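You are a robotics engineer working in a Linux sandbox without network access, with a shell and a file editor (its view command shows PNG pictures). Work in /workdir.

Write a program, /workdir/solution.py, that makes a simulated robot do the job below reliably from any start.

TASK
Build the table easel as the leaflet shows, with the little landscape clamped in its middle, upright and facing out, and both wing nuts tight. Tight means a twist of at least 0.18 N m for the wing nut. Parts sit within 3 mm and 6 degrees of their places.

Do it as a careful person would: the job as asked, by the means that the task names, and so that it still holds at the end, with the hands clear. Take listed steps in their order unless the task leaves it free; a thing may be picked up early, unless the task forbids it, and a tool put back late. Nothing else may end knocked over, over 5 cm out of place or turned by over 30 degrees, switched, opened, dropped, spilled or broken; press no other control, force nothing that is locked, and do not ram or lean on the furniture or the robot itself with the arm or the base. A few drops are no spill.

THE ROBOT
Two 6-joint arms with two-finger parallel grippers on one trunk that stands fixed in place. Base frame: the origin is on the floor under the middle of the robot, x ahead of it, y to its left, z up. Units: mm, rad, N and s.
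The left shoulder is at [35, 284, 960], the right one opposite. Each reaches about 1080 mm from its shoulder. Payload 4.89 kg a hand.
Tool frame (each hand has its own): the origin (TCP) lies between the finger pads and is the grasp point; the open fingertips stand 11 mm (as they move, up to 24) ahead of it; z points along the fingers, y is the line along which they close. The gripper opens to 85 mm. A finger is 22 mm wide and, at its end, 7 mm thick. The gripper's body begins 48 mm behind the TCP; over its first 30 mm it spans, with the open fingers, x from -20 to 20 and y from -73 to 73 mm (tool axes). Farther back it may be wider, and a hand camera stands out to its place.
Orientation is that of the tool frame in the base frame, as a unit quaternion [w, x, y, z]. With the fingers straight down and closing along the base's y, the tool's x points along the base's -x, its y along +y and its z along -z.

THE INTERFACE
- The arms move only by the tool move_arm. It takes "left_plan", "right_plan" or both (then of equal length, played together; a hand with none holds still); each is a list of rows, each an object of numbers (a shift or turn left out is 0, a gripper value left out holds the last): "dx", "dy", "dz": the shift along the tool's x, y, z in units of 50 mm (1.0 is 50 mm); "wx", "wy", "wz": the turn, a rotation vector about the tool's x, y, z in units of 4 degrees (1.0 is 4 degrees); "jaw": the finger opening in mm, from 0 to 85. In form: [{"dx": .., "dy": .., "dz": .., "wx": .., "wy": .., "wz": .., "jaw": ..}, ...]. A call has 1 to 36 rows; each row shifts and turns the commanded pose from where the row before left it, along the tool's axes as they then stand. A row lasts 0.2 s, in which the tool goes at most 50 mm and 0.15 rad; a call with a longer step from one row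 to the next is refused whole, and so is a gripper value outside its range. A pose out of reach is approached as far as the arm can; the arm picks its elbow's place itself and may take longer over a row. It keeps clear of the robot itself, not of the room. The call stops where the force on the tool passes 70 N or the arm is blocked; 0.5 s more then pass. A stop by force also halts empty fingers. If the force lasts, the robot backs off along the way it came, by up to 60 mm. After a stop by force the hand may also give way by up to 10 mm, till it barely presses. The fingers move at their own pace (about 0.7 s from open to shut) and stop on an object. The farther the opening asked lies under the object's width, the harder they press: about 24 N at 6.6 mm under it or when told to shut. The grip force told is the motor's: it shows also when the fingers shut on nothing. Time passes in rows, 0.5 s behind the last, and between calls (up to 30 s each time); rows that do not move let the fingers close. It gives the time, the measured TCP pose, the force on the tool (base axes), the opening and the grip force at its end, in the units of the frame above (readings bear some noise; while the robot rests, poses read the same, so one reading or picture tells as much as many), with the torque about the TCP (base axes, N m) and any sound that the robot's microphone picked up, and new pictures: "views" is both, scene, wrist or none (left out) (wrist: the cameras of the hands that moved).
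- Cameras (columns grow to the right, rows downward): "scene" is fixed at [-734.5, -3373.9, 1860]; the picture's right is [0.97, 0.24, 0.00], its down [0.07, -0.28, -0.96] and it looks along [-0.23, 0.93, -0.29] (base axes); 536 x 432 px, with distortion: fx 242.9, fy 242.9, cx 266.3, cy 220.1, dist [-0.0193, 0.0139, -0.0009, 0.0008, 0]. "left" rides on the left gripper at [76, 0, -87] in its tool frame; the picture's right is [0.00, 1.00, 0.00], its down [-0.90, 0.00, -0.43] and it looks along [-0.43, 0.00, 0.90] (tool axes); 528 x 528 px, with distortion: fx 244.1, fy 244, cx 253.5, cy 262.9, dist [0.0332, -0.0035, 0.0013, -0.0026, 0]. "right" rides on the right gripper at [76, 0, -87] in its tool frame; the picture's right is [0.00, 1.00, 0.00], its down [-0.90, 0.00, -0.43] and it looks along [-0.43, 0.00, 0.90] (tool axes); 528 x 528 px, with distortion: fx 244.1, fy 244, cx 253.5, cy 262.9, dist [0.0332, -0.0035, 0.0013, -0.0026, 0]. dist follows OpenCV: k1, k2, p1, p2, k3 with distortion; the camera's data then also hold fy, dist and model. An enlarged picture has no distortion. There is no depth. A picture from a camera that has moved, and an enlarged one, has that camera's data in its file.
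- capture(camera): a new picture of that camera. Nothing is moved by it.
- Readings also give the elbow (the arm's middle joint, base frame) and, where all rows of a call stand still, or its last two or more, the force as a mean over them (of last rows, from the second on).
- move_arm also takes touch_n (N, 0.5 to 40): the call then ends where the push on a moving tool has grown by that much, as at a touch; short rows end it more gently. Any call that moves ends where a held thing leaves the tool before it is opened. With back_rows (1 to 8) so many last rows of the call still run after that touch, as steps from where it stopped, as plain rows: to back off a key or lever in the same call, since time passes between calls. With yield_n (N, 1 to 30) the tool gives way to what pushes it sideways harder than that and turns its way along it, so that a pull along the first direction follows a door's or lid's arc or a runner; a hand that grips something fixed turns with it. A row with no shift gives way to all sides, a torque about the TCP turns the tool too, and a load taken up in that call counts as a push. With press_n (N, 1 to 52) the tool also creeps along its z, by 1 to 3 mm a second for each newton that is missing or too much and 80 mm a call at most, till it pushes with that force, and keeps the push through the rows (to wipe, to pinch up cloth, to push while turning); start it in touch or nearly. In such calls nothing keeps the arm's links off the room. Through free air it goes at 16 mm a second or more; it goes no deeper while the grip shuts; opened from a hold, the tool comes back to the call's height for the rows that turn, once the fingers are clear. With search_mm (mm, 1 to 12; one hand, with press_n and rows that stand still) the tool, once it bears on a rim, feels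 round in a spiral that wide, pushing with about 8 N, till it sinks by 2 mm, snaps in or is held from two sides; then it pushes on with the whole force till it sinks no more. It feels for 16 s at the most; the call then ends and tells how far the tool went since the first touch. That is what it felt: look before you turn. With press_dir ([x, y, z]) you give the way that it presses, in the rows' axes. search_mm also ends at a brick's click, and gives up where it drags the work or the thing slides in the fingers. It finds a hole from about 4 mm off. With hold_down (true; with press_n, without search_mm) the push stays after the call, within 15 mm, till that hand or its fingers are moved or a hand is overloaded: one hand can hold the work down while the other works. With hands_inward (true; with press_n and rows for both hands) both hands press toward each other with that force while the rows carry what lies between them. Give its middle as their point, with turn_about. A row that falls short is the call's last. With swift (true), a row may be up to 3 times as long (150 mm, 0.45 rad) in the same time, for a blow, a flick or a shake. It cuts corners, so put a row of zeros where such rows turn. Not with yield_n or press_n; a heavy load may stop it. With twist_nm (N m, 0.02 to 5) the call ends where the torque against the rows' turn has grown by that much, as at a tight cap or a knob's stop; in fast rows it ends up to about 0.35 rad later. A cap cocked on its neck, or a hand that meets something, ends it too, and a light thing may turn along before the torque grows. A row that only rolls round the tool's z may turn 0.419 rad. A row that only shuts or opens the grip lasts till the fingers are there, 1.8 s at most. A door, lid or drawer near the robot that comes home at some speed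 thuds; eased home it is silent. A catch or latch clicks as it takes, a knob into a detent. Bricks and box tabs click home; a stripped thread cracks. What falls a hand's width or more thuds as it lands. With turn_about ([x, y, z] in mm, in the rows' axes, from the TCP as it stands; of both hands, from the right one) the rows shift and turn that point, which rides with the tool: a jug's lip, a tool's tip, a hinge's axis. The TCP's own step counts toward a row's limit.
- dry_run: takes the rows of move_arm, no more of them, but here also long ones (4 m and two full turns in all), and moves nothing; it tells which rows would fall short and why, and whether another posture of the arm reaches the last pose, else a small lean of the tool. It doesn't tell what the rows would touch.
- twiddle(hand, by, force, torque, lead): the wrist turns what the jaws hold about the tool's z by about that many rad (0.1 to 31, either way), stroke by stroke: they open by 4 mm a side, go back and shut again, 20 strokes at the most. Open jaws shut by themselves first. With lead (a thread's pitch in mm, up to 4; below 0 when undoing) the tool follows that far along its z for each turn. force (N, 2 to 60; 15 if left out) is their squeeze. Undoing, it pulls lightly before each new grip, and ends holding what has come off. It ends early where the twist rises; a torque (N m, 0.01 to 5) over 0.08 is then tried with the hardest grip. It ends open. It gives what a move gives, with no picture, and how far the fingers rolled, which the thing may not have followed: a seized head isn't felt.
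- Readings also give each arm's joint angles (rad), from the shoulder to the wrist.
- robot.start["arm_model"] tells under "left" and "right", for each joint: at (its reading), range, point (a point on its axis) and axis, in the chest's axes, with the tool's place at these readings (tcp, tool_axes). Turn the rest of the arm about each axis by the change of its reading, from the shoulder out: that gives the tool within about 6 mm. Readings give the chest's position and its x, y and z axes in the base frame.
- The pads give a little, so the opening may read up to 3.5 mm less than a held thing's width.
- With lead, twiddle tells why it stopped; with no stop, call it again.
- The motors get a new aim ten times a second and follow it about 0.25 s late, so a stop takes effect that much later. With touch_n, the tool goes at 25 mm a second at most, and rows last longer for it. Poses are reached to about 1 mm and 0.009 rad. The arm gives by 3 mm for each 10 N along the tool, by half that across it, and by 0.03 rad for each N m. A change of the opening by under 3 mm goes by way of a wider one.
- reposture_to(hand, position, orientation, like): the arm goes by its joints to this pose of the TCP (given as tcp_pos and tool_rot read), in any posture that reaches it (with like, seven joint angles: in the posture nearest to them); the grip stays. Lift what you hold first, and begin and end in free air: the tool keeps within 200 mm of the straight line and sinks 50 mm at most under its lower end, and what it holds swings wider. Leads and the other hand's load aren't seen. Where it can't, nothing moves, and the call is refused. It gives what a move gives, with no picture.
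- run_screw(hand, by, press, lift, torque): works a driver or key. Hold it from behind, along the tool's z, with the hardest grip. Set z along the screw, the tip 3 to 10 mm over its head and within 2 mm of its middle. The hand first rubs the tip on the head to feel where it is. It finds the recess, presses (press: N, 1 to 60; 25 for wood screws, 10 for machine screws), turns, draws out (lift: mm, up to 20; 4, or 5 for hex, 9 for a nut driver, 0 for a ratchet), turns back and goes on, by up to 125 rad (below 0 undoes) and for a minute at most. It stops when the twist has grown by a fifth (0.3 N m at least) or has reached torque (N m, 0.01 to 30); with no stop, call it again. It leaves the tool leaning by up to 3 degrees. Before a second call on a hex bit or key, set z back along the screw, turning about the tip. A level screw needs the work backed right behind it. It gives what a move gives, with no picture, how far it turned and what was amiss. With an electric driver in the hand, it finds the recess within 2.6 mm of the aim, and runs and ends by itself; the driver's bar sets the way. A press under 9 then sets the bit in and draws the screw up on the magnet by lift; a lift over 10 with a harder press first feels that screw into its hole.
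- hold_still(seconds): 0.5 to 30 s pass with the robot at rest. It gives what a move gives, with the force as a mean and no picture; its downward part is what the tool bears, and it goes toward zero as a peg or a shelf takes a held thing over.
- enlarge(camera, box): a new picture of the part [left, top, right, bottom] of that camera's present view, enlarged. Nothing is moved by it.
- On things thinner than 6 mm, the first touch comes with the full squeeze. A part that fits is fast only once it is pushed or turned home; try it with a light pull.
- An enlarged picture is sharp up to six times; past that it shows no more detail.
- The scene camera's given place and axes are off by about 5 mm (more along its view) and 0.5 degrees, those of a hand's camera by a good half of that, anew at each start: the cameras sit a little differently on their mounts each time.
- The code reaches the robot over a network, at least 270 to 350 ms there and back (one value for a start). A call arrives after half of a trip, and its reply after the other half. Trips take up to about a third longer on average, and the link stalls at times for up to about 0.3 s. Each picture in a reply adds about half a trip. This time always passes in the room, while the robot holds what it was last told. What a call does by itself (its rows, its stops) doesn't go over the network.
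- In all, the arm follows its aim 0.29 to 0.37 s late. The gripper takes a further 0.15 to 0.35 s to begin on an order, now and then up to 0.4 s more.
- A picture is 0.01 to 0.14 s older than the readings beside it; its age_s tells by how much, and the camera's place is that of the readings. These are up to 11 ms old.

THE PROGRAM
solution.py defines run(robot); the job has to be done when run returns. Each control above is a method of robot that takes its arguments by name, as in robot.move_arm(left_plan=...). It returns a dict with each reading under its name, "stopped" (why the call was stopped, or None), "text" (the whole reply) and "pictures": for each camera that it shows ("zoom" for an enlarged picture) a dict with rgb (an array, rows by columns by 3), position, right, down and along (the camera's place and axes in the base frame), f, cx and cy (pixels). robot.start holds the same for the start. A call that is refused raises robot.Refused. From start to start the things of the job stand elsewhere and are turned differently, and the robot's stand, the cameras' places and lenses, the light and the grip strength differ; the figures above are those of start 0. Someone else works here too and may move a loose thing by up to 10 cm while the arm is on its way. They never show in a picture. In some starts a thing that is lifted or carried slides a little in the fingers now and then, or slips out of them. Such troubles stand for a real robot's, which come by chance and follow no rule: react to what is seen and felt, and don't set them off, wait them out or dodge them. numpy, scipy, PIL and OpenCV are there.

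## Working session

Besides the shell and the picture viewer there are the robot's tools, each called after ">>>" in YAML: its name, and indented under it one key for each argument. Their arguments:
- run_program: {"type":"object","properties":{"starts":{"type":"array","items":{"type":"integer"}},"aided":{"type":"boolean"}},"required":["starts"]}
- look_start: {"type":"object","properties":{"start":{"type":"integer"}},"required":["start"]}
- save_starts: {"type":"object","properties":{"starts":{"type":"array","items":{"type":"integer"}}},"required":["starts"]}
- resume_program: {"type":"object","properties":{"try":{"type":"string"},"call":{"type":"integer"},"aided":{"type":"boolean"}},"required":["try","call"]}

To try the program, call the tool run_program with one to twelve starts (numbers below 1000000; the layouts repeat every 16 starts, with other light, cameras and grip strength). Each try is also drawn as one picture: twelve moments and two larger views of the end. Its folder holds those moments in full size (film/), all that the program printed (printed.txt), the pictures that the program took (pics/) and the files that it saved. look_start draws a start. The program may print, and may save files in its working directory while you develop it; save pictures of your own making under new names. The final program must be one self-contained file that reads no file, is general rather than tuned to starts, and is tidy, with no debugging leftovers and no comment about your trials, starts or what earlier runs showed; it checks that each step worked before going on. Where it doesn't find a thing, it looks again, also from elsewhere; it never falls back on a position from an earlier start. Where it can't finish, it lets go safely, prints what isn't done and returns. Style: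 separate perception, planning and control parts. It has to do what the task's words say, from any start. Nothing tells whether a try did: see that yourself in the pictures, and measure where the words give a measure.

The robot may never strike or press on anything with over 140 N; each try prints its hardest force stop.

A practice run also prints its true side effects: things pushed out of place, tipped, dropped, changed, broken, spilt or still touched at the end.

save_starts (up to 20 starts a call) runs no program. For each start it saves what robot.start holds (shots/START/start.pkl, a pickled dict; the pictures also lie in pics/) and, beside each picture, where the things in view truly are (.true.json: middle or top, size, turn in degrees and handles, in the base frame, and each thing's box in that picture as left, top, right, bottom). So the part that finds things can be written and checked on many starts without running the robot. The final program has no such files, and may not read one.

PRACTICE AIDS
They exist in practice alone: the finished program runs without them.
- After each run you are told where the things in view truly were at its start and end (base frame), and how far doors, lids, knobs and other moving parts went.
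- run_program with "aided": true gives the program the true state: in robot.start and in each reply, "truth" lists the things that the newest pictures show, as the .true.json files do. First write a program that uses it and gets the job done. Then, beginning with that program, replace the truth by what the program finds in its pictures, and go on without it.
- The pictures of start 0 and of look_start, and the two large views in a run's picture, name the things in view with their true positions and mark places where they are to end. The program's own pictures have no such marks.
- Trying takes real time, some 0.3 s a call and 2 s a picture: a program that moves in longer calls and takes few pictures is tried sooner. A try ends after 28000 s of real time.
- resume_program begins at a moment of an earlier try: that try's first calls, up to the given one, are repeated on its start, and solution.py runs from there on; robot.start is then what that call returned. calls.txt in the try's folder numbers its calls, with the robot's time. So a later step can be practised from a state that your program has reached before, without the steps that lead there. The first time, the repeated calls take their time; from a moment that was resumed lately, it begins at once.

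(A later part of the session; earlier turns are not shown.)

```bash
cd /workdir && cat src/g_control.py src/h_looking.py
```

```text
# ======================================================================================
# Control, part 1: one hand's moves, grip and camera.
# ======================================================================================

class Trouble(Exception):
    """A step did not work out."""


class NoWay(Trouble):
    """An arm has no clear way to where it is wanted."""


class Slipped(Trouble):
    """A part has slipped out of the fingers."""


class Askew(Trouble):
    """A part is no longer held as it was gripped."""


class Hand:
    """One arm with its gripper and camera, and its latest readings."""

    def __init__(self, robot, side):
        self.robot, self.side = robot, side
        start = robot.start
        model = start["arm_model"][side]
        self.arm = Kinematics(model, np.array(start["chest position"]))
        self.take_readings(start)
        self.aim, self.doubt = self.tool, 0.0
        self.mount = Mount(pose_from_axes(model["tool_axes"], self.tool[:3, 3]), start["pictures"][side])
        self.calibrated = False
        self.load = self.hold = None    # the part in the hand, and the grip on it as it now is

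    @property
    def held(self):
        """The load's pose in the tool frame."""
        return inv(self.hold.pose)

    def take_readings(self, reply):
        def reading(name):
            return np.array(reply[f"{self.side}_{name}"], float)

        w, x, y, z = reading("tool_rot")
        self.tool = shift(*reading("tcp_pos"))
        self.tool[:3, :3] = Rotation.from_quat([x, y, z, w]).as_matrix()
        self.joints = np.delete(reading("joint angles"), 2)
        self.opening = float(reading("finger_gap"))
        self.force = reading("mean force" if f"{self.side}_mean force" in reply else "ft_force")
        self.torque = reading("ft_torque")
        self.stopped = reply["stopped"]

    def follow(self, poses, jaw=None, **options):
        """Take the tool through the poses, one row each. Returns whether it got to the end."""
        for start in range(0, len(poses), 36):
            path = [self.aim] + poses[start:start + 36]
            steps = np.array([pose_twist(inv(a) @ b) for a, b in zip(path, path[1:])])
            rows = [dict(zip(("dx", "dy", "dz", "wx", "wy", "wz"), row))
                    for row in (steps / np.repeat([50, 4 * DEG], 3)).round(6).tolist()]
            if jaw is not None and start == 0:
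                rows[0]["jaw"] = float(jaw)
            self.take_readings(self.robot.move_arm(**{f"{self.side}_plan": rows}, **options))
            self.update_aim(path, np.abs(steps[:, :3]).sum() + 200 * np.abs(steps[:, 3:]).sum())
            if self.load:
                self.check_hold()
            if self.stopped:
                return False
        return True

    def check_hold(self):
        if self.opening < 1.5 or self.stopped_by("left the tool"):
            raise Slipped(f"the {self.load.kind} slipped out of the fingers")
        if abs(self.opening - self.hold.width) > 4.0:
            self.hold = self.hold._replace(width=self.opening, mounts=False)
            raise Askew(f"the {self.load.kind} turned in the fingers")

    def update_aim(self, path, length):
        """Keep track of the commanded pose. Each move lands a little off it, so weigh the readings in."""
        if not self.stopped and gap_between(path[-1], self.tool)[0] > 7 + 0.4 * np.linalg.norm(self.force):
            self.stopped = "it fell short"
        if self.stopped and self.stopped_by("as was asked"):
            fine = [pose for a, b in zip(path, path[1:]) for pose in between(a, b, 0.25, 0.1)]
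            self.aim = min(fine, key=lambda pose: np.dot(gap_between(pose, self.tool), (1, 2)))
            self.doubt += 0.5
        elif self.stopped:
            self.aim, self.doubt = self.tool, 4.0
        elif length > 1e-3:
            self.aim = path[-1]
            self.doubt += 0.03 + (length / 200) ** 2
            if np.linalg.norm(self.force) < 3.0:
                gain = self.doubt / (self.doubt + 1)
                self.aim = self.aim @ twist_pose(gain * pose_twist(inv(self.aim) @ self.tool))
                self.doubt = gain

    def stopped_by(self, words):
        return words in (self.stopped or "")

    def line(self, goal, step=30.0, angle=6.0, **options):
        """A straight move, by at most a step (mm) and an angle (degrees) in each row."""
        return self.follow(between(self.aim, goal, step, angle)[1:], **options)

    def travel(self, joints, step, jaw=None):
        """Follow a route of joint angles, starting and ending softly."""
        poses = self.arm.forward(joints)[0]
        steps = np.array([gap_between(a, b) for a, b in zip(poses, poses[1:])]) / (step, step / 6)
        rows = np.r_[0, np.cumsum(steps.max(axis=1) + 1e-6)]
        count = math.ceil(rows[-1]) + 2
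        pace = np.minimum(1.0, np.minimum(np.arange(count) + 1, count - np.arange(count)) / 2.0)
        marks = np.cumsum(pace) / pace.sum() * rows[-1]
        even = np.stack([np.interp(marks, rows, angles) for angles in joints.T], axis=1)
        return self.follow(list(self.arm.forward(even)[0]), jaw)

    def feel(self, goal, force, step):
        """Move straight toward the goal until the push grows by the force. Returns how far it is still off."""
        way = unit(goal[:3, 3] - self.tool[:3, 3])
        self.line(goal, step, touch_n=force)
        return float((goal[:3, 3] - self.tool[:3, 3]) @ way)

    def grip(self, opening):
        self.follow([self.aim], jaw=opening)
        return self.opening

    def rest(self, seconds=0.6):
        """Stand still and take the mean force."""
        self.take_readings(self.robot.hold_still(seconds=seconds))
        return self.force

    def picture(self):
        return self.view(self.robot.capture(camera=self.side)["pictures"][self.side])

    def close_up(self, points, border=8.0):
        """An enlarged picture that holds these points (base frame), with a border (mm) around them."""
        local = apply(inv(self.tool @ self.mount.camera), points)
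        pixels = project(self.mount.lens, local)
        size = np.array(self.mount.lens["rgb"].shape[1::-1]) - 1.0
        border *= self.mount.lens["f"] / max(np.median(local[:, 2]), 50.0)
        low, high = np.clip(pixels.min(axis=0) - border, 0, size), np.clip(pixels.max(axis=0) + border, 0, size)
        half = np.clip((high - low).max(), size.min() / 5, size.min()) / 2
        middle = np.clip((low + high) / 2, half, size - half)
        box = np.rint(np.r_[middle - half, middle + half]).astype(int).tolist()
        return self.view(self.robot.enlarge(camera=self.side, box=box)["pictures"]["zoom"])

    def view(self, picture):
        """A picture as a view. It also tells where the tool has come to rest."""
        view = View(picture, self.mount, self.opening)
        self.tool = view.tool
        return view


class Rig:
    """Both arms in the scene. One works at a time, while the other is parked."""

    def __init__(self, robot):
        hands = [Hand(robot, side) for side in ("left", "right")]
        self.centre = np.mean([hand.tool[:3, 3] for hand in hands], axis=0)
        self.scene = Scene(self.centre[2] - 25)
        self.planners = [Planner(hand, other, self.scene) for hand, other in (hands, hands[::-1])]
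        self.parked = []

    def surveyor(self):
        """The planner of the arm that is nearer to the work."""
        return min(self.planners, key=lambda planner: np.linalg.norm(planner.arm.foot - self.centre))

    def park(self, planner):
        if planner not in self.parked:
            self.follow_route(planner, planner.arm.tool(planner.PARKED))
            self.parked.append(planner)

    def go(self, planner, goal, jaw=None, ignore=()):
        """Take a hand to a tool pose through free air."""
        self.park(next(other for other in self.planners if other is not planner))
        self.parked = [other for other in self.parked if other is not planner]
        self.follow_route(planner, goal, jaw, ignore)

    def follow_route(self, planner, goal, jaw=None, ignore=()):
        hand = planner.hand
        load = hand.load and (hand.load.shape, hand.held)
        route = planner.route(goal, round(max(hand.opening, jaw or 0)), load, ignore)
        if route is None:
            raise NoWay(f"the {hand.side} arm finds no clear way")
        if not hand.travel(route, 28.0 if load else 36.0, jaw):
            if not hand.stopped_by("left the tool"):
                raise Trouble(f"the {hand.side} arm was stopped: {hand.stopped}")
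            self.follow_route(planner, goal, jaw, ignore)


# ======================================================================================
# Control, part 2: taking the cameras to where they can find and follow things.
# ======================================================================================

# How far each part may sit off in its seat: shifts (mm) and turns (degrees) along its axes.
PLAY = {"upright": ((0.25, 0.25, 0.3), (0.5, 0.6, 0.7)), "ledge": ((0.6, 0.6, 0.4), (0.5, 0.3, 0.4)),
        "canvas": ((2.0, 0.7, 0.4), (1.0, 0.3, 0.5)), "clamp": ((0.6, 0.6, 0.4), (0.5, 0.3, 0.4)),
        "rail": ((1.0, 1.0, 0.4), (0.4, 0.3, 0.8)), "nut": ((0.5, 0.5, 1.0), (1.0, 1.0, 4.0))}


class Looker:
    """Keeps the scene true to the table."""

    def __init__(self, rig):
        self.rig, self.scene = rig, rig.scene

    def visit(self, planner, options, take):
        """Go to each (tool pose, joint angles) option, the nearest next, and take pictures there."""
        options, views = list(options), []
        while options:
            pose, _ = options.pop(int(np.argmin([planner.travel(joints) for _, joints in options])))
            try:
                self.rig.go(planner, pose)
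            except NoWay:
                continue
            views.append(take())
        return views

    def ring(self, planner, centre):
        """Wide views outward from over a point of the table, four ways."""
        options = []
        for bearing in range(0, 360, 90):
            for radius in (300, 220, 140):
                target = centre + apply(turn("z", bearing), (radius, 0, 0))
                poses = planner.view_poses(target, (470,), (20,), (bearing + 180, bearing + 160, bearing + 200))
                if poses:
                    options.append(poses[0])
                    break
        return self.visit(planner, options, planner.hand.picture)

    def measure_table(self, planner):
        """Two views side by side, and the level on which they agree."""
        hand, target = planner.hand, self.rig.centre - 280 * UP
        options = planner.view_poses(target, (470, 520), (20,))
        if not options:
            raise Trouble("there is no place to see the table from")
        pose, _ = min(options, key=lambda option: planner.travel(option[1]))
        inward = unit((planner.arm.foot - pose[:3, 3]) * (1, 1, 0))
        views = []
        for spot in (pose, shift(*(110 * np.cross(UP, inward) + 15 * inward)) @ pose):
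            self.rig.go(planner, spot, 85.0)
            views.append(hand.picture())
        return views, table_height(views, target)

    def find_base(self, views, centre):
        """The base, and with it the table's true height, which may lie a little off the centre's."""
        scene, base, best = self.scene, self.scene.base, (0.0, None)
        for offset in (-6, -20, 8, -34):
            scene.table = centre[2] + offset
            for _, pose in scene.candidates(base, views, centre, 400)[:2]:
                pose = fit_pose(base.shape, pose, views, sliding(base.shape, pose, 3, 1, 6))
                best = max(best, (scene.likeness(base, pose, views), pose), key=first)
            if best[0] > 0.6:
                break
        if best[0] < 0.35:
            raise Trouble("the base is not to be seen")
        base.pose = best[1]

    def calibrate(self, planner):
        """Look at the base from several sides and correct the camera's mount. Returns the wide views."""
        hand, base = planner.hand, self.scene.base
        options = planner.view_poses(base.middle, (400, 480, 560), (10, 35, 52))
        if not options:
            raise Trouble(f"the {hand.side} hand cannot see the base")

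        def novelty(option):
            pose = option[0]
            return min(gap_between(pose, other)[1] + 1.5 * lean(inv(pose) @ other) for other, _ in chosen) \
                - 0.05 * np.linalg.norm(pose[:3, 3] - base.middle)

        chosen = [min(options, key=lambda option: planner.travel(option[1]))]
        while len(chosen) < min(5, len(options)):
            chosen.append(max(options, key=novelty))
        wide, close = zip(*self.visit(planner, chosen, lambda: (hand.picture(), hand.close_up(base.corners, 15))))
        pose = calibrate(hand.mount, base.shape, base.pose, close, sliding(base.shape, base.pose, 5, 2, 5),
                         self.scene.blockers(base))
        self.scene.move_easel(pose)
        hand.mount.table_colour = table_colour(wide, pose[:3, 3], pose[2, 3])
        hand.calibrated = True
        return list(wide)

    def survey(self):
        """Find the table and all things on it."""
        scene, planner = self.scene, self.rig.surveyor()
        views, level = self.measure_table(planner)
        centre = np.r_[self.rig.centre[:2], level]
        scene.headroom = level + SHAPES["leaflet"].high[2] + 10
        views += self.ring(planner, centre)
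        self.find_base(views, centre)
        views += self.calibrate(planner)
        scene.table = scene.base.pose[2, 3]
        lost = scene.find([thing for thing in scene.things if thing is not scene.holder], views, centre, 560)
        if lost:
            views += self.sweep(planner)
            scene.find(lost, views, scene.base.middle, 560)
        for thing in scene.leaflet, scene.canvas:
            if thing.pose is None:
                raise Trouble(f"the {thing.kind} is not to be seen")
        scene.map_clutter(views)
        scene.mark_ground()

    def check_loose(self, planner, thing):
        """Fit a thing on the table anew from close by, or else search for it. Returns whether it was in its place."""
        scene, views = self.scene, [planner.hand.close_up(thing.corners)]
        freedom = sliding(thing.shape, thing.pose, 3.0, 8.0 if thing.kind == "nut" else 2.0, 0.5)
        pose = fit_pose(thing.shape, thing.pose, views, freedom, scene.blockers(thing))
        if scene.likeness(thing, pose, views) < 0.36:
            self.relocate(planner, thing, thing.middle)
            return False
        scene.put(thing, pose)
        return True

    def look_over(self, planner, centre, count):
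        """Wide views of a point of the table, from a few places as unlike as the arm can reach."""
        options = planner.view_poses(centre, (340, 430, 520), (10, 30, 45))
        chosen = sorted(options, key=lambda option: planner.travel(option[1]))[:1]

        def novelty(option):
            eye = (option[0] @ planner.hand.mount.camera)[:3, 3]
            apart = min(np.linalg.norm(eye - (other @ planner.hand.mount.camera)[:3, 3]) for other, _ in chosen)
            return min(apart, 220) - 0.4 * np.linalg.norm(eye - centre) - 30 * planner.travel(option[1])

        while len(chosen) < min(count, len(options)):
            chosen.append(max(options, key=novelty))
        return self.visit(planner, chosen, planner.hand.picture)

    def sweep(self, planner):
        """Wide views of the whole table, from around the base."""
        return self.look_over(planner, self.scene.base.middle, 3) + self.ring(planner, self.scene.base.middle)

    def relocate(self, planner, thing, near):
        """Find a thing that is not where it was: near that point first, then all over the table."""
        scene, centre = self.scene, np.r_[near[:2], self.scene.table]
        thing.pose = None
        views = self.look_over(planner, centre, 2)
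        if self.is_seated(thing, views) or not scene.find([thing], views, centre, 240):
            return
        views += self.sweep(planner)
        if not self.is_seated(thing, views) and scene.find([thing], views, scene.base.middle, 560):
            raise Trouble(f"the {thing.kind} is lost")

    def is_seated(self, thing, views):
        """Whether a lost part has dropped into its seat; if so, that is noted."""
        scene = self.scene
        for seat in scene.open_seats(thing.kind) if thing.kind != "nut" else ():
            pose = fit_pose(thing.shape, scene.base.pose @ seat, views, freedom_in(np.eye(4), (1.5,) * 3, (1,) * 3),
                            scene.blockers())
            if scene.likeness(thing, pose, views) > scene.LIKE:
                thing.pose, thing.seat = pose, seat
                return True
        return False

    def relocate_easel(self, planner):
        """Find the base, which is not where it was."""
        scene, base = self.scene, self.scene.base
        views = self.look_over(planner, base.middle, 3)
        parts = scene.easel()
        poses = [part.pose for part in parts]
        for part in parts:
            part.pose = None
        found = scene.candidates(base, views, poses[0][:3, 3], 240)
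        for part, pose in zip(parts, poses):
            part.pose = pose
        if not found or found[0][0] < 0.4:
            raise Trouble("the base is lost")
        scene.move_easel(max((found[0][1], found[0][1] @ turn("z", 180)), key=lambda pose: pose[:3, 0] @ poses[0][:3, 0]))

    def fit_load(self, hand, views):
        """Fit the held part anew, from farther off if it has slid. Returns how well it agrees with the views."""
        shape, guess = hand.load.shape, views[-1].tool @ hand.held
        turns = {"ledge": (1.0, 1.5, 0.3), "nut": (0.5, 1.5, 4.0)}.get(hand.load.kind, (0.1, 1.5, 0.1))
        best, score = guess, -1.0
        for loose in (1.0, 3.0, 7.0):
            freedom = freedom_in(inv(hand.held), (1.5 * loose, 0.7, 1.2 * loose), np.multiply(turns, (1, loose, 1)))
            pose = fit_pose(shape, guess, views, freedom)
            share = agreement(shape, pose, views)
            if share > score + 0.1:
                best, score = pose, share
            if score > 0.8:
                break
        hand.hold = hand.hold._replace(pose=inv(best) @ views[-1].tool)
        return score

    def fit_easel(self, hand, views, kinds):
        """Fit the base anew, and then the mounted parts of these kinds. Returns how well the easel agrees."""
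        scene, base = self.scene, self.scene.base
        load = [(hand.load.shape, hand.tool @ hand.held)] if hand.load else []
        blockers = scene.blockers(base) + load
        pose, score = base.pose, -1.0
        for loose in (1.0, 4.0):
            fitted = fit_pose(base.shape, base.pose, views, sliding(base.shape, base.pose, loose, loose / 2, 0.3), blockers)
            share = agreement(base.shape, fitted, views, blockers)
            if share > score + 0.15:
                pose, score = fitted, share
            if score > 0.7:
                break
        scene.move_easel(pose)
        for part in scene.easel():
            if part.kind in kinds:
                blockers = scene.blockers(part) + load
                part.pose = fit_pose(part.shape, part.pose, views, freedom_in(np.eye(4), *PLAY[part.kind]), blockers)
                score = max(score, agreement(part.shape, part.pose, views, blockers) - 0.2)
        return score

    def fit_mounted(self, hand, part):
        """Fit a part that was just mounted. Returns its shift from its seat, or None if it is not to be seen there."""
        views, scene = [hand.picture()], self.scene
        self.fit_easel(hand, views, ())
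        blockers, guess, score = scene.blockers(part), part.pose, -1.0
        for loose in (1.0, 3.0, 9.0):
            shifts, turns = PLAY[part.kind]
            shifts = np.multiply(shifts, (min(loose, 4.0), 1, loose))
            pose = fit_pose(part.shape, guess, views, freedom_in(np.eye(4), shifts, turns), blockers)
            share = agreement(part.shape, pose, views, blockers)
            if share > score + 0.1:
                part.pose, score = pose, share
        return (inv(scene.base.pose) @ part.pose - part.seat)[:3, 3] if score > 0.3 else None
```

```bash
cd /workdir && cat src/i_nuts.py src/j_job.py
```

```text
# ======================================================================================
# Control, part 3: turning a wing nut onto its stud.
# ======================================================================================

class Wrench:
    """A hand that points straight down over a stud and turns the nut on it by the hub."""

    OPEN = 54.0        # mm, for the fingers to pass round the wings
    CLEAR = 4.0        # mm from the fingertips down to the nut's foot
    CAUGHT = 5.5       # mm from the nut's foot down to the rail, once the thread has caught
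    PRESS = 3.0        # mm by which the hand bears down, so that the easel does not turn along
    RUNNING, TIGHT, ENOUGH = 0.12, 0.24, 0.36    # N m, with room over the 0.18 asked for the noise of the readings

    def __init__(self, hand, seat):
        self.hand, self.seat = hand, seat
        self.axis = seat @ hand.hold.pose    # the tool's pose at the start of its roll, were the nut down
        self.angle, self.height = 0.0, self.CAUGHT

    def roll(self, angle, height, step, jaw=None, **options):
        """Roll to an angle, clockwise from above, and to a height over the axis. Returns whether it got there."""
        hand, centre = self.hand, raised(self.axis, height)
        offset = pose_twist(inv(centre @ turn("z", self.angle)) @ hand.aim)
        poses = [centre @ turn("z", self.angle + (angle - self.angle) * k) @ twist_pose(offset * (1 - k))
                 for k in np.linspace(0, 1, max(1, math.ceil(abs(angle - self.angle) / step)) + 1)]
        done = hand.follow(poses if jaw else poses[1:], jaw, **options)
        midway = (self.angle + angle) / 2
        self.angle = angle if done else midway + (heading(inv(self.axis) @ hand.aim) - midway + 180) % 360 - 180
        return done

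    def catch(self):
        """Set the nut on the stud's tip and turn it. Returns whether it then holds against a light pull."""
        hand = self.hand
        slack = hand.rest(1.0)[2]
        hand.feel(raised(self.axis, ENTRY["nut"] - 5), 2.0, 1.0)
        self.roll(STROKE, hand.tool[2, 3] - self.axis[2, 3] - 2.0, 15.0)
        self.roll(STROKE, hand.tool[2, 3] - self.axis[2, 3] + 3.0, 15.0)
        if slack - hand.rest(1.0)[2] > 1.2:
            self.roll(STROKE, self.CAUGHT, 15.0)
            return True
        self.roll(STROKE, ENTRY["nut"] + 5, 20.0)
        self.roll(0, ENTRY["nut"] + 5, 20.0)
        return False

    def make_room(self):
        """Near the end of the wrist's roll, go back by half a turn and grip anew."""
        if self.angle > STROKE - 40:
            self.roll(self.angle - 180, self.height, 22.5, self.OPEN)
            if not HUB - 3.5 < self.hand.grip(0.0) < HUB + 8:
                raise Trouble("the nut is not on its stud")

    def run_down(self):
        """Turn on to the end of the roll, slowly near the rail. Returns whether the twist rose on the way."""
        self.make_room()
        start, near = self.angle, self.height < 1.2
        done = self.roll(STROKE, max(self.height - THREAD_PITCH / 2, 0), 8.0 if near else 20.0, twist_nm=0.2)
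        self.height = max(self.height - THREAD_PITCH * (self.angle - start) / 360, 0)
        return not done

    def draw_tight(self):
        """Turn on in small steps while the twist grows. Returns the twist at the end."""
        twists = [0.0]
        for _ in range(8):
            self.make_room()
            self.roll(self.angle + 5, self.height - self.PRESS, 2.5)
            twists.append(self.hand.torque[2])
            if twists[-1] < self.RUNNING or len(twists) > 2 and twists[-1] > self.ENOUGH:
                break
        return np.mean(twists[-2:])

    def tighten(self):
        """Run a nut that has caught down its stud, and draw it tight."""
        self.axis[:3, 3] = self.seat[:3, 3] + (self.CLEAR + fingertip_reach(HUB)) * UP
        if not any(self.run_down() and self.draw_tight() > self.TIGHT for _ in range(26)):
            raise Trouble("the nut does not get tight")


# ======================================================================================
# Control, part 4: the steps of the job.
# ======================================================================================

ORDER = ("upright", "ledge", "canvas", "clamp", "rail", "nut")
BEARS_ON = {"upright": (), "ledge": ("upright",), "canvas": ("ledge",), "clamp": ("upright", "canvas"),
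            "rail": ("upright", "clamp"), "nut": ("upright", "rail")}
NUDGES = ((0, 0), (0, 0), (0, -1), (1, 0), (0, 1), (-1, 0))    # mm along the seat's x and y, try after try


class Builder:
    """Takes the parts up and mounts them, in the leaflet's order."""

    ROUNDS = 14      # carries allowed for one part
    SETBACKS = 5     # and how many of them may go wrong

    def __init__(self, robot):
        self.rig = Rig(robot)
        self.scene = self.rig.scene
        self.looker = Looker(self.rig)
        self.chooser = Chooser(self.scene, self.rig.planners)

    def holder(self):
        """The planner of the hand that holds a part, or None."""
        return next((planner for planner in self.rig.planners if planner.hand.load), None)

    def approach(self, thing, carry):
        """Bring the open hand to stand before the thing. Returns whether it still lies as was planned for."""
        planner, grip = carry.planner, carry.grip
        self.rig.go(planner, thing.pose @ grip.pose @ shift(z=-STANDOFF), grip.opening)
        return (self.looker.check_loose(planner, thing)
                and self.chooser.pick_cost(planner, thing, thing.pose, grip) < math.inf)

    def grasp(self, thing, hand, grip):
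        """Close the hand on the thing before which it stands."""
        tool, before = thing.pose @ grip.pose, hand.aim
        hand.line(between(before, tool, 9.0, 180)[1])
        if hand.feel(tool, 5.0, 4.0) > 4.0 or not grip.width - 4.5 < hand.grip(0.0) < grip.width + 2.0:
            hand.grip(grip.opening)
            hand.line(before, 8.0)
            raise Trouble(f"the fingers missed the {thing.kind}")
        along = (inv(hand.tool) @ thing.pose - inv(grip.pose))[:3, 3]
        hand.load, hand.hold = thing, grip._replace(pose=grip.pose @ shift(-along[0], 0, -along[2]), width=hand.opening)
        thing.pose = thing.seat = None
        self.scene.holder_empty |= thing is self.scene.canvas

    def release(self, planner):
        """Open the hand and take it off its part."""
        hand, thing = planner.hand, planner.hand.load
        thing.pose, hand.load = hand.tool @ hand.held, None
        hand.grip(hand.hold.opening)
        hand.line(self.chooser.retreat(planner, thing, hand.aim, hand.hold.opening)[1], 8.0)

    def fetch(self, kind):
        """Take up the next part of a kind. Returns what to do with it, or None if things lie otherwise by now."""
        for thing in self.scene.of_kind(kind):
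            if thing.pose is None:
                self.looker.relocate(self.rig.surveyor(), thing, self.scene.base.middle)
                return None
        thing, carry = self.chooser.next_carry(kind)
        if carry is None:
            self.looker.relocate(self.rig.surveyor(), thing, thing.middle)
            raise Trouble(f"no hand can get at the {kind}")
        hand = carry.planner.hand
        if not hand.calibrated:
            self.looker.calibrate(carry.planner)
        if not self.approach(thing, carry):
            return None
        self.grasp(thing, hand, carry.grip)
        hand.line(raised(hand.aim, LIFT), 8.0)
        return carry

    def set_down(self, carry):
        """Put the held part on the table."""
        planner, hand = carry.planner, carry.planner.hand
        thing = hand.load
        self.rig.go(planner, raised(carry.goal, LIFT) @ hand.hold.pose)
        self.looker.fit_load(hand, [hand.picture()])
        if hand.feel(raised(carry.goal, 5) @ hand.hold.pose, 3.0, 5.0) < 2.5:
            hand.feel(raised(carry.goal, -8) @ hand.hold.pose, 2.5, 1.0)
        self.release(planner)
        self.scene.put(thing, carry.goal)
        self.looker.check_loose(planner, thing)

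    def sight(self, planner, seat):
        """Look at the held part and at where it is to go. Returns the pose that it should end in."""
        hand, kind = planner.hand, planner.hand.load.kind
        entry = raised(self.scene.base.pose @ seat, ENTRY[kind])
        corners = hand.load.shape.corners[hand.load.shape.corners[:, 2] < 31]
        points = np.vstack([apply(hand.tool @ hand.held, corners), apply(entry, corners)])
        views = [hand.picture(), hand.close_up(points, 25.0)]
        if self.looker.fit_load(hand, views) < 0.4 and kind != "canvas":
            raise Askew(f"the {kind} does not sit in the fingers as it should")
        if self.looker.fit_easel(hand, views, BEARS_ON[kind]) < 0.4:
            self.looker.relocate_easel(planner)
            raise Trouble("the easel was not where it had been")
        return self.scene.seat_pose(kind, seat, entry[:3, 3] if kind == "nut" else views[0].eye)

    def enter(self, hand, tools):
        """Feel the held part through these tool poses, from the first on. Returns whether it went in."""
        if hand.load.kind != "upright":
            return hand.follow(through(tools, 1.0, 2.0)[1:], touch_n=3.0) and hand.force[2] < 3
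        deeper = 4.0 - hand.feel(raised(tools[1], -4.0), 2.0, 0.7)
        tools = [hand.aim] + [raised(tool, -deeper) for tool in tools[2:]]
        return hand.follow(through(tools, 2.5, 2.0), touch_n=10.0) and hand.force[2] < 3

    def lower(self, hand, goal):
        """Take a part that has entered down to its seat. Returns whether it got there."""
        for nudge in NUDGES:
            tool = goal @ shift(*nudge) @ hand.hold.pose
            if hand.tool[2, 3] > tool[2, 3] + 7:
                hand.feel(raised(tool, 4), 8.0, 3.0)
            if hand.tool[2, 3] < tool[2, 3] + 7:
                hand.feel(raised(tool, -5), 5.0, 1.0)
            height = hand.tool[2, 3] - tool[2, 3]
            if height < 2.8:
                return True
            hand.line(raised(tool, height + 3), 3.0)
        return False

    def withdraw(self, hand, goal):
        """Draw a part straight up off the easel. Returns False, with the part pushed back, if the easel clings to it."""
        tool = goal @ hand.hold.pose
        depth = ENTRY[hand.load.kind] + tool[2, 3] - hand.tool[2, 3]
        clear = raised(hand.aim, max(depth, 0) + 5)
        if depth < 5:
            hand.line(clear, 5.0)
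            return True
        if hand.feel(clear, 4.0, 3.0) < 3 and hand.rest()[2] > -3.0:
            return True
        hand.feel(raised(tool, -5), 12.0, 2.0)
        return False

    def insert(self, carry):
        """Bring the held part into its seat, or else back to where it is clear of the easel."""
        planner, hand, seat = carry.planner, carry.planner.hand, carry.seat
        kind = hand.load.kind
        stages = entry_stages(kind, seat)
        self.rig.go(planner, self.scene.base.pose @ seat @ stages[0] @ hand.hold.pose)
        for nudge in NUDGES:
            goal = self.sight(planner, seat)
            tools = [goal @ shift(*nudge) @ stage @ hand.hold.pose for stage in stages]
            hand.line(tools[1], 10.0)
            if kind == "nut":
                wrench = Wrench(hand, goal @ shift(*nudge))
                if wrench.catch():
                    return self.fasten(hand, wrench, seat)
            elif self.enter(hand, tools[1:]) and self.lower(hand, goal) or not self.withdraw(hand, goal):
                return self.leave(planner, goal, seat)
            hand.line(tools[0], 6.0, 3.0)
        raise Trouble(f"the {kind} does not go in")

    def leave(self, planner, goal, seat):
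        """Let go of a part in its seat and see how it sits there; grip it again and put it right if need be."""
        hand, part, grip = planner.hand, planner.hand.load, planner.hand.hold
        for tries_left in (2, 1, 0):
            self.release(planner)
            part.pose, part.seat = goal, seat
            off = self.looker.fit_mounted(hand, part)
            if off is None:
                part.seat = None
                return self.looker.relocate(planner, part, goal[:3, 3])
            if off[2] < 2.0 and (part.kind != "canvas" or abs(off[0]) < 1.5) or not tries_left:
                return None
            goal = self.scene.seat_pose(part.kind, seat, goal[:3, 3])
            self.grasp(part, hand, grip)
            if part.kind == "canvas":
                hand.line(raised(hand.aim, 3.0))
                hand.line(raised(goal, max(off[2], 0) + 3.0) @ hand.hold.pose, 3.0)
            self.lower(hand, goal)

    def fasten(self, hand, wrench, seat):
        """Tighten a nut that has caught, and take the hand off it."""
        nut, hand.load = hand.load, None
        try:
            wrench.tighten()
        finally:
            hand.grip(wrench.OPEN)
            hand.line(raised(hand.aim, STANDOFF), 8.0)
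        nut.pose, nut.seat = wrench.seat @ turn("z", -wrench.angle), seat
        self.looker.fit_mounted(hand, nut)

    def recover(self, planner):
        """Find the part that has slipped out of a hand."""
        hand = planner.hand
        thing, hand.load = hand.load, None
        hand.grip(hand.hold.opening)
        self.looker.relocate(planner, thing, (hand.tool @ hand.held)[:3, 3])

    def advance(self, kind, may_mount):
        """One carry of a part of this kind: into a seat, or to a better place on the table."""
        try:
            carry = self.chooser.onward(self.holder(), may_mount) if self.holder() else self.fetch(kind)
            if carry and carry.seat is None:
                self.set_down(carry)
            elif carry:
                self.insert(carry)
        except Slipped as trouble:
            print(trouble)
            self.recover(self.holder())

    def mount(self, kind):
        """Bring one more part of a kind into a free seat."""
        open_seats, setbacks, may_mount = len(self.scene.open_seats(kind)), 0, True
        for _ in range(self.ROUNDS):
            try:
                self.advance(kind, may_mount)
            except Trouble as trouble:
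                print(trouble)
                setbacks += 1
                may_mount = setbacks % 2 == 1 and not isinstance(trouble, Askew)
            if len(self.scene.open_seats(kind)) < open_seats:
                return
            if setbacks > self.SETBACKS:
                break
        raise Trouble(f"the {kind} could not be mounted")

    def build(self):
        self.looker.survey()
        self.scene.face_from_leaflet()
        for kind in ORDER:
            while self.scene.open_seats(kind):
                self.mount(kind)

    def stand_down(self):
        """Put down what is still held, and take the hands away."""
        if self.holder():
            self.advance(self.holder().hand.load.kind, False)
        for planner in self.rig.planners:
            self.rig.park(planner)


def run(robot):
    builder = Builder(robot)
    for step in builder.build, builder.stand_down:
        try:
            step()
        except (Trouble, robot.Refused) as trouble:
            print(trouble)
    missing = [kind for kind in ORDER for _ in builder.scene.open_seats(kind)]
    print("Not mounted: " + ", ".join(missing) if missing else "The easel is built.")
```

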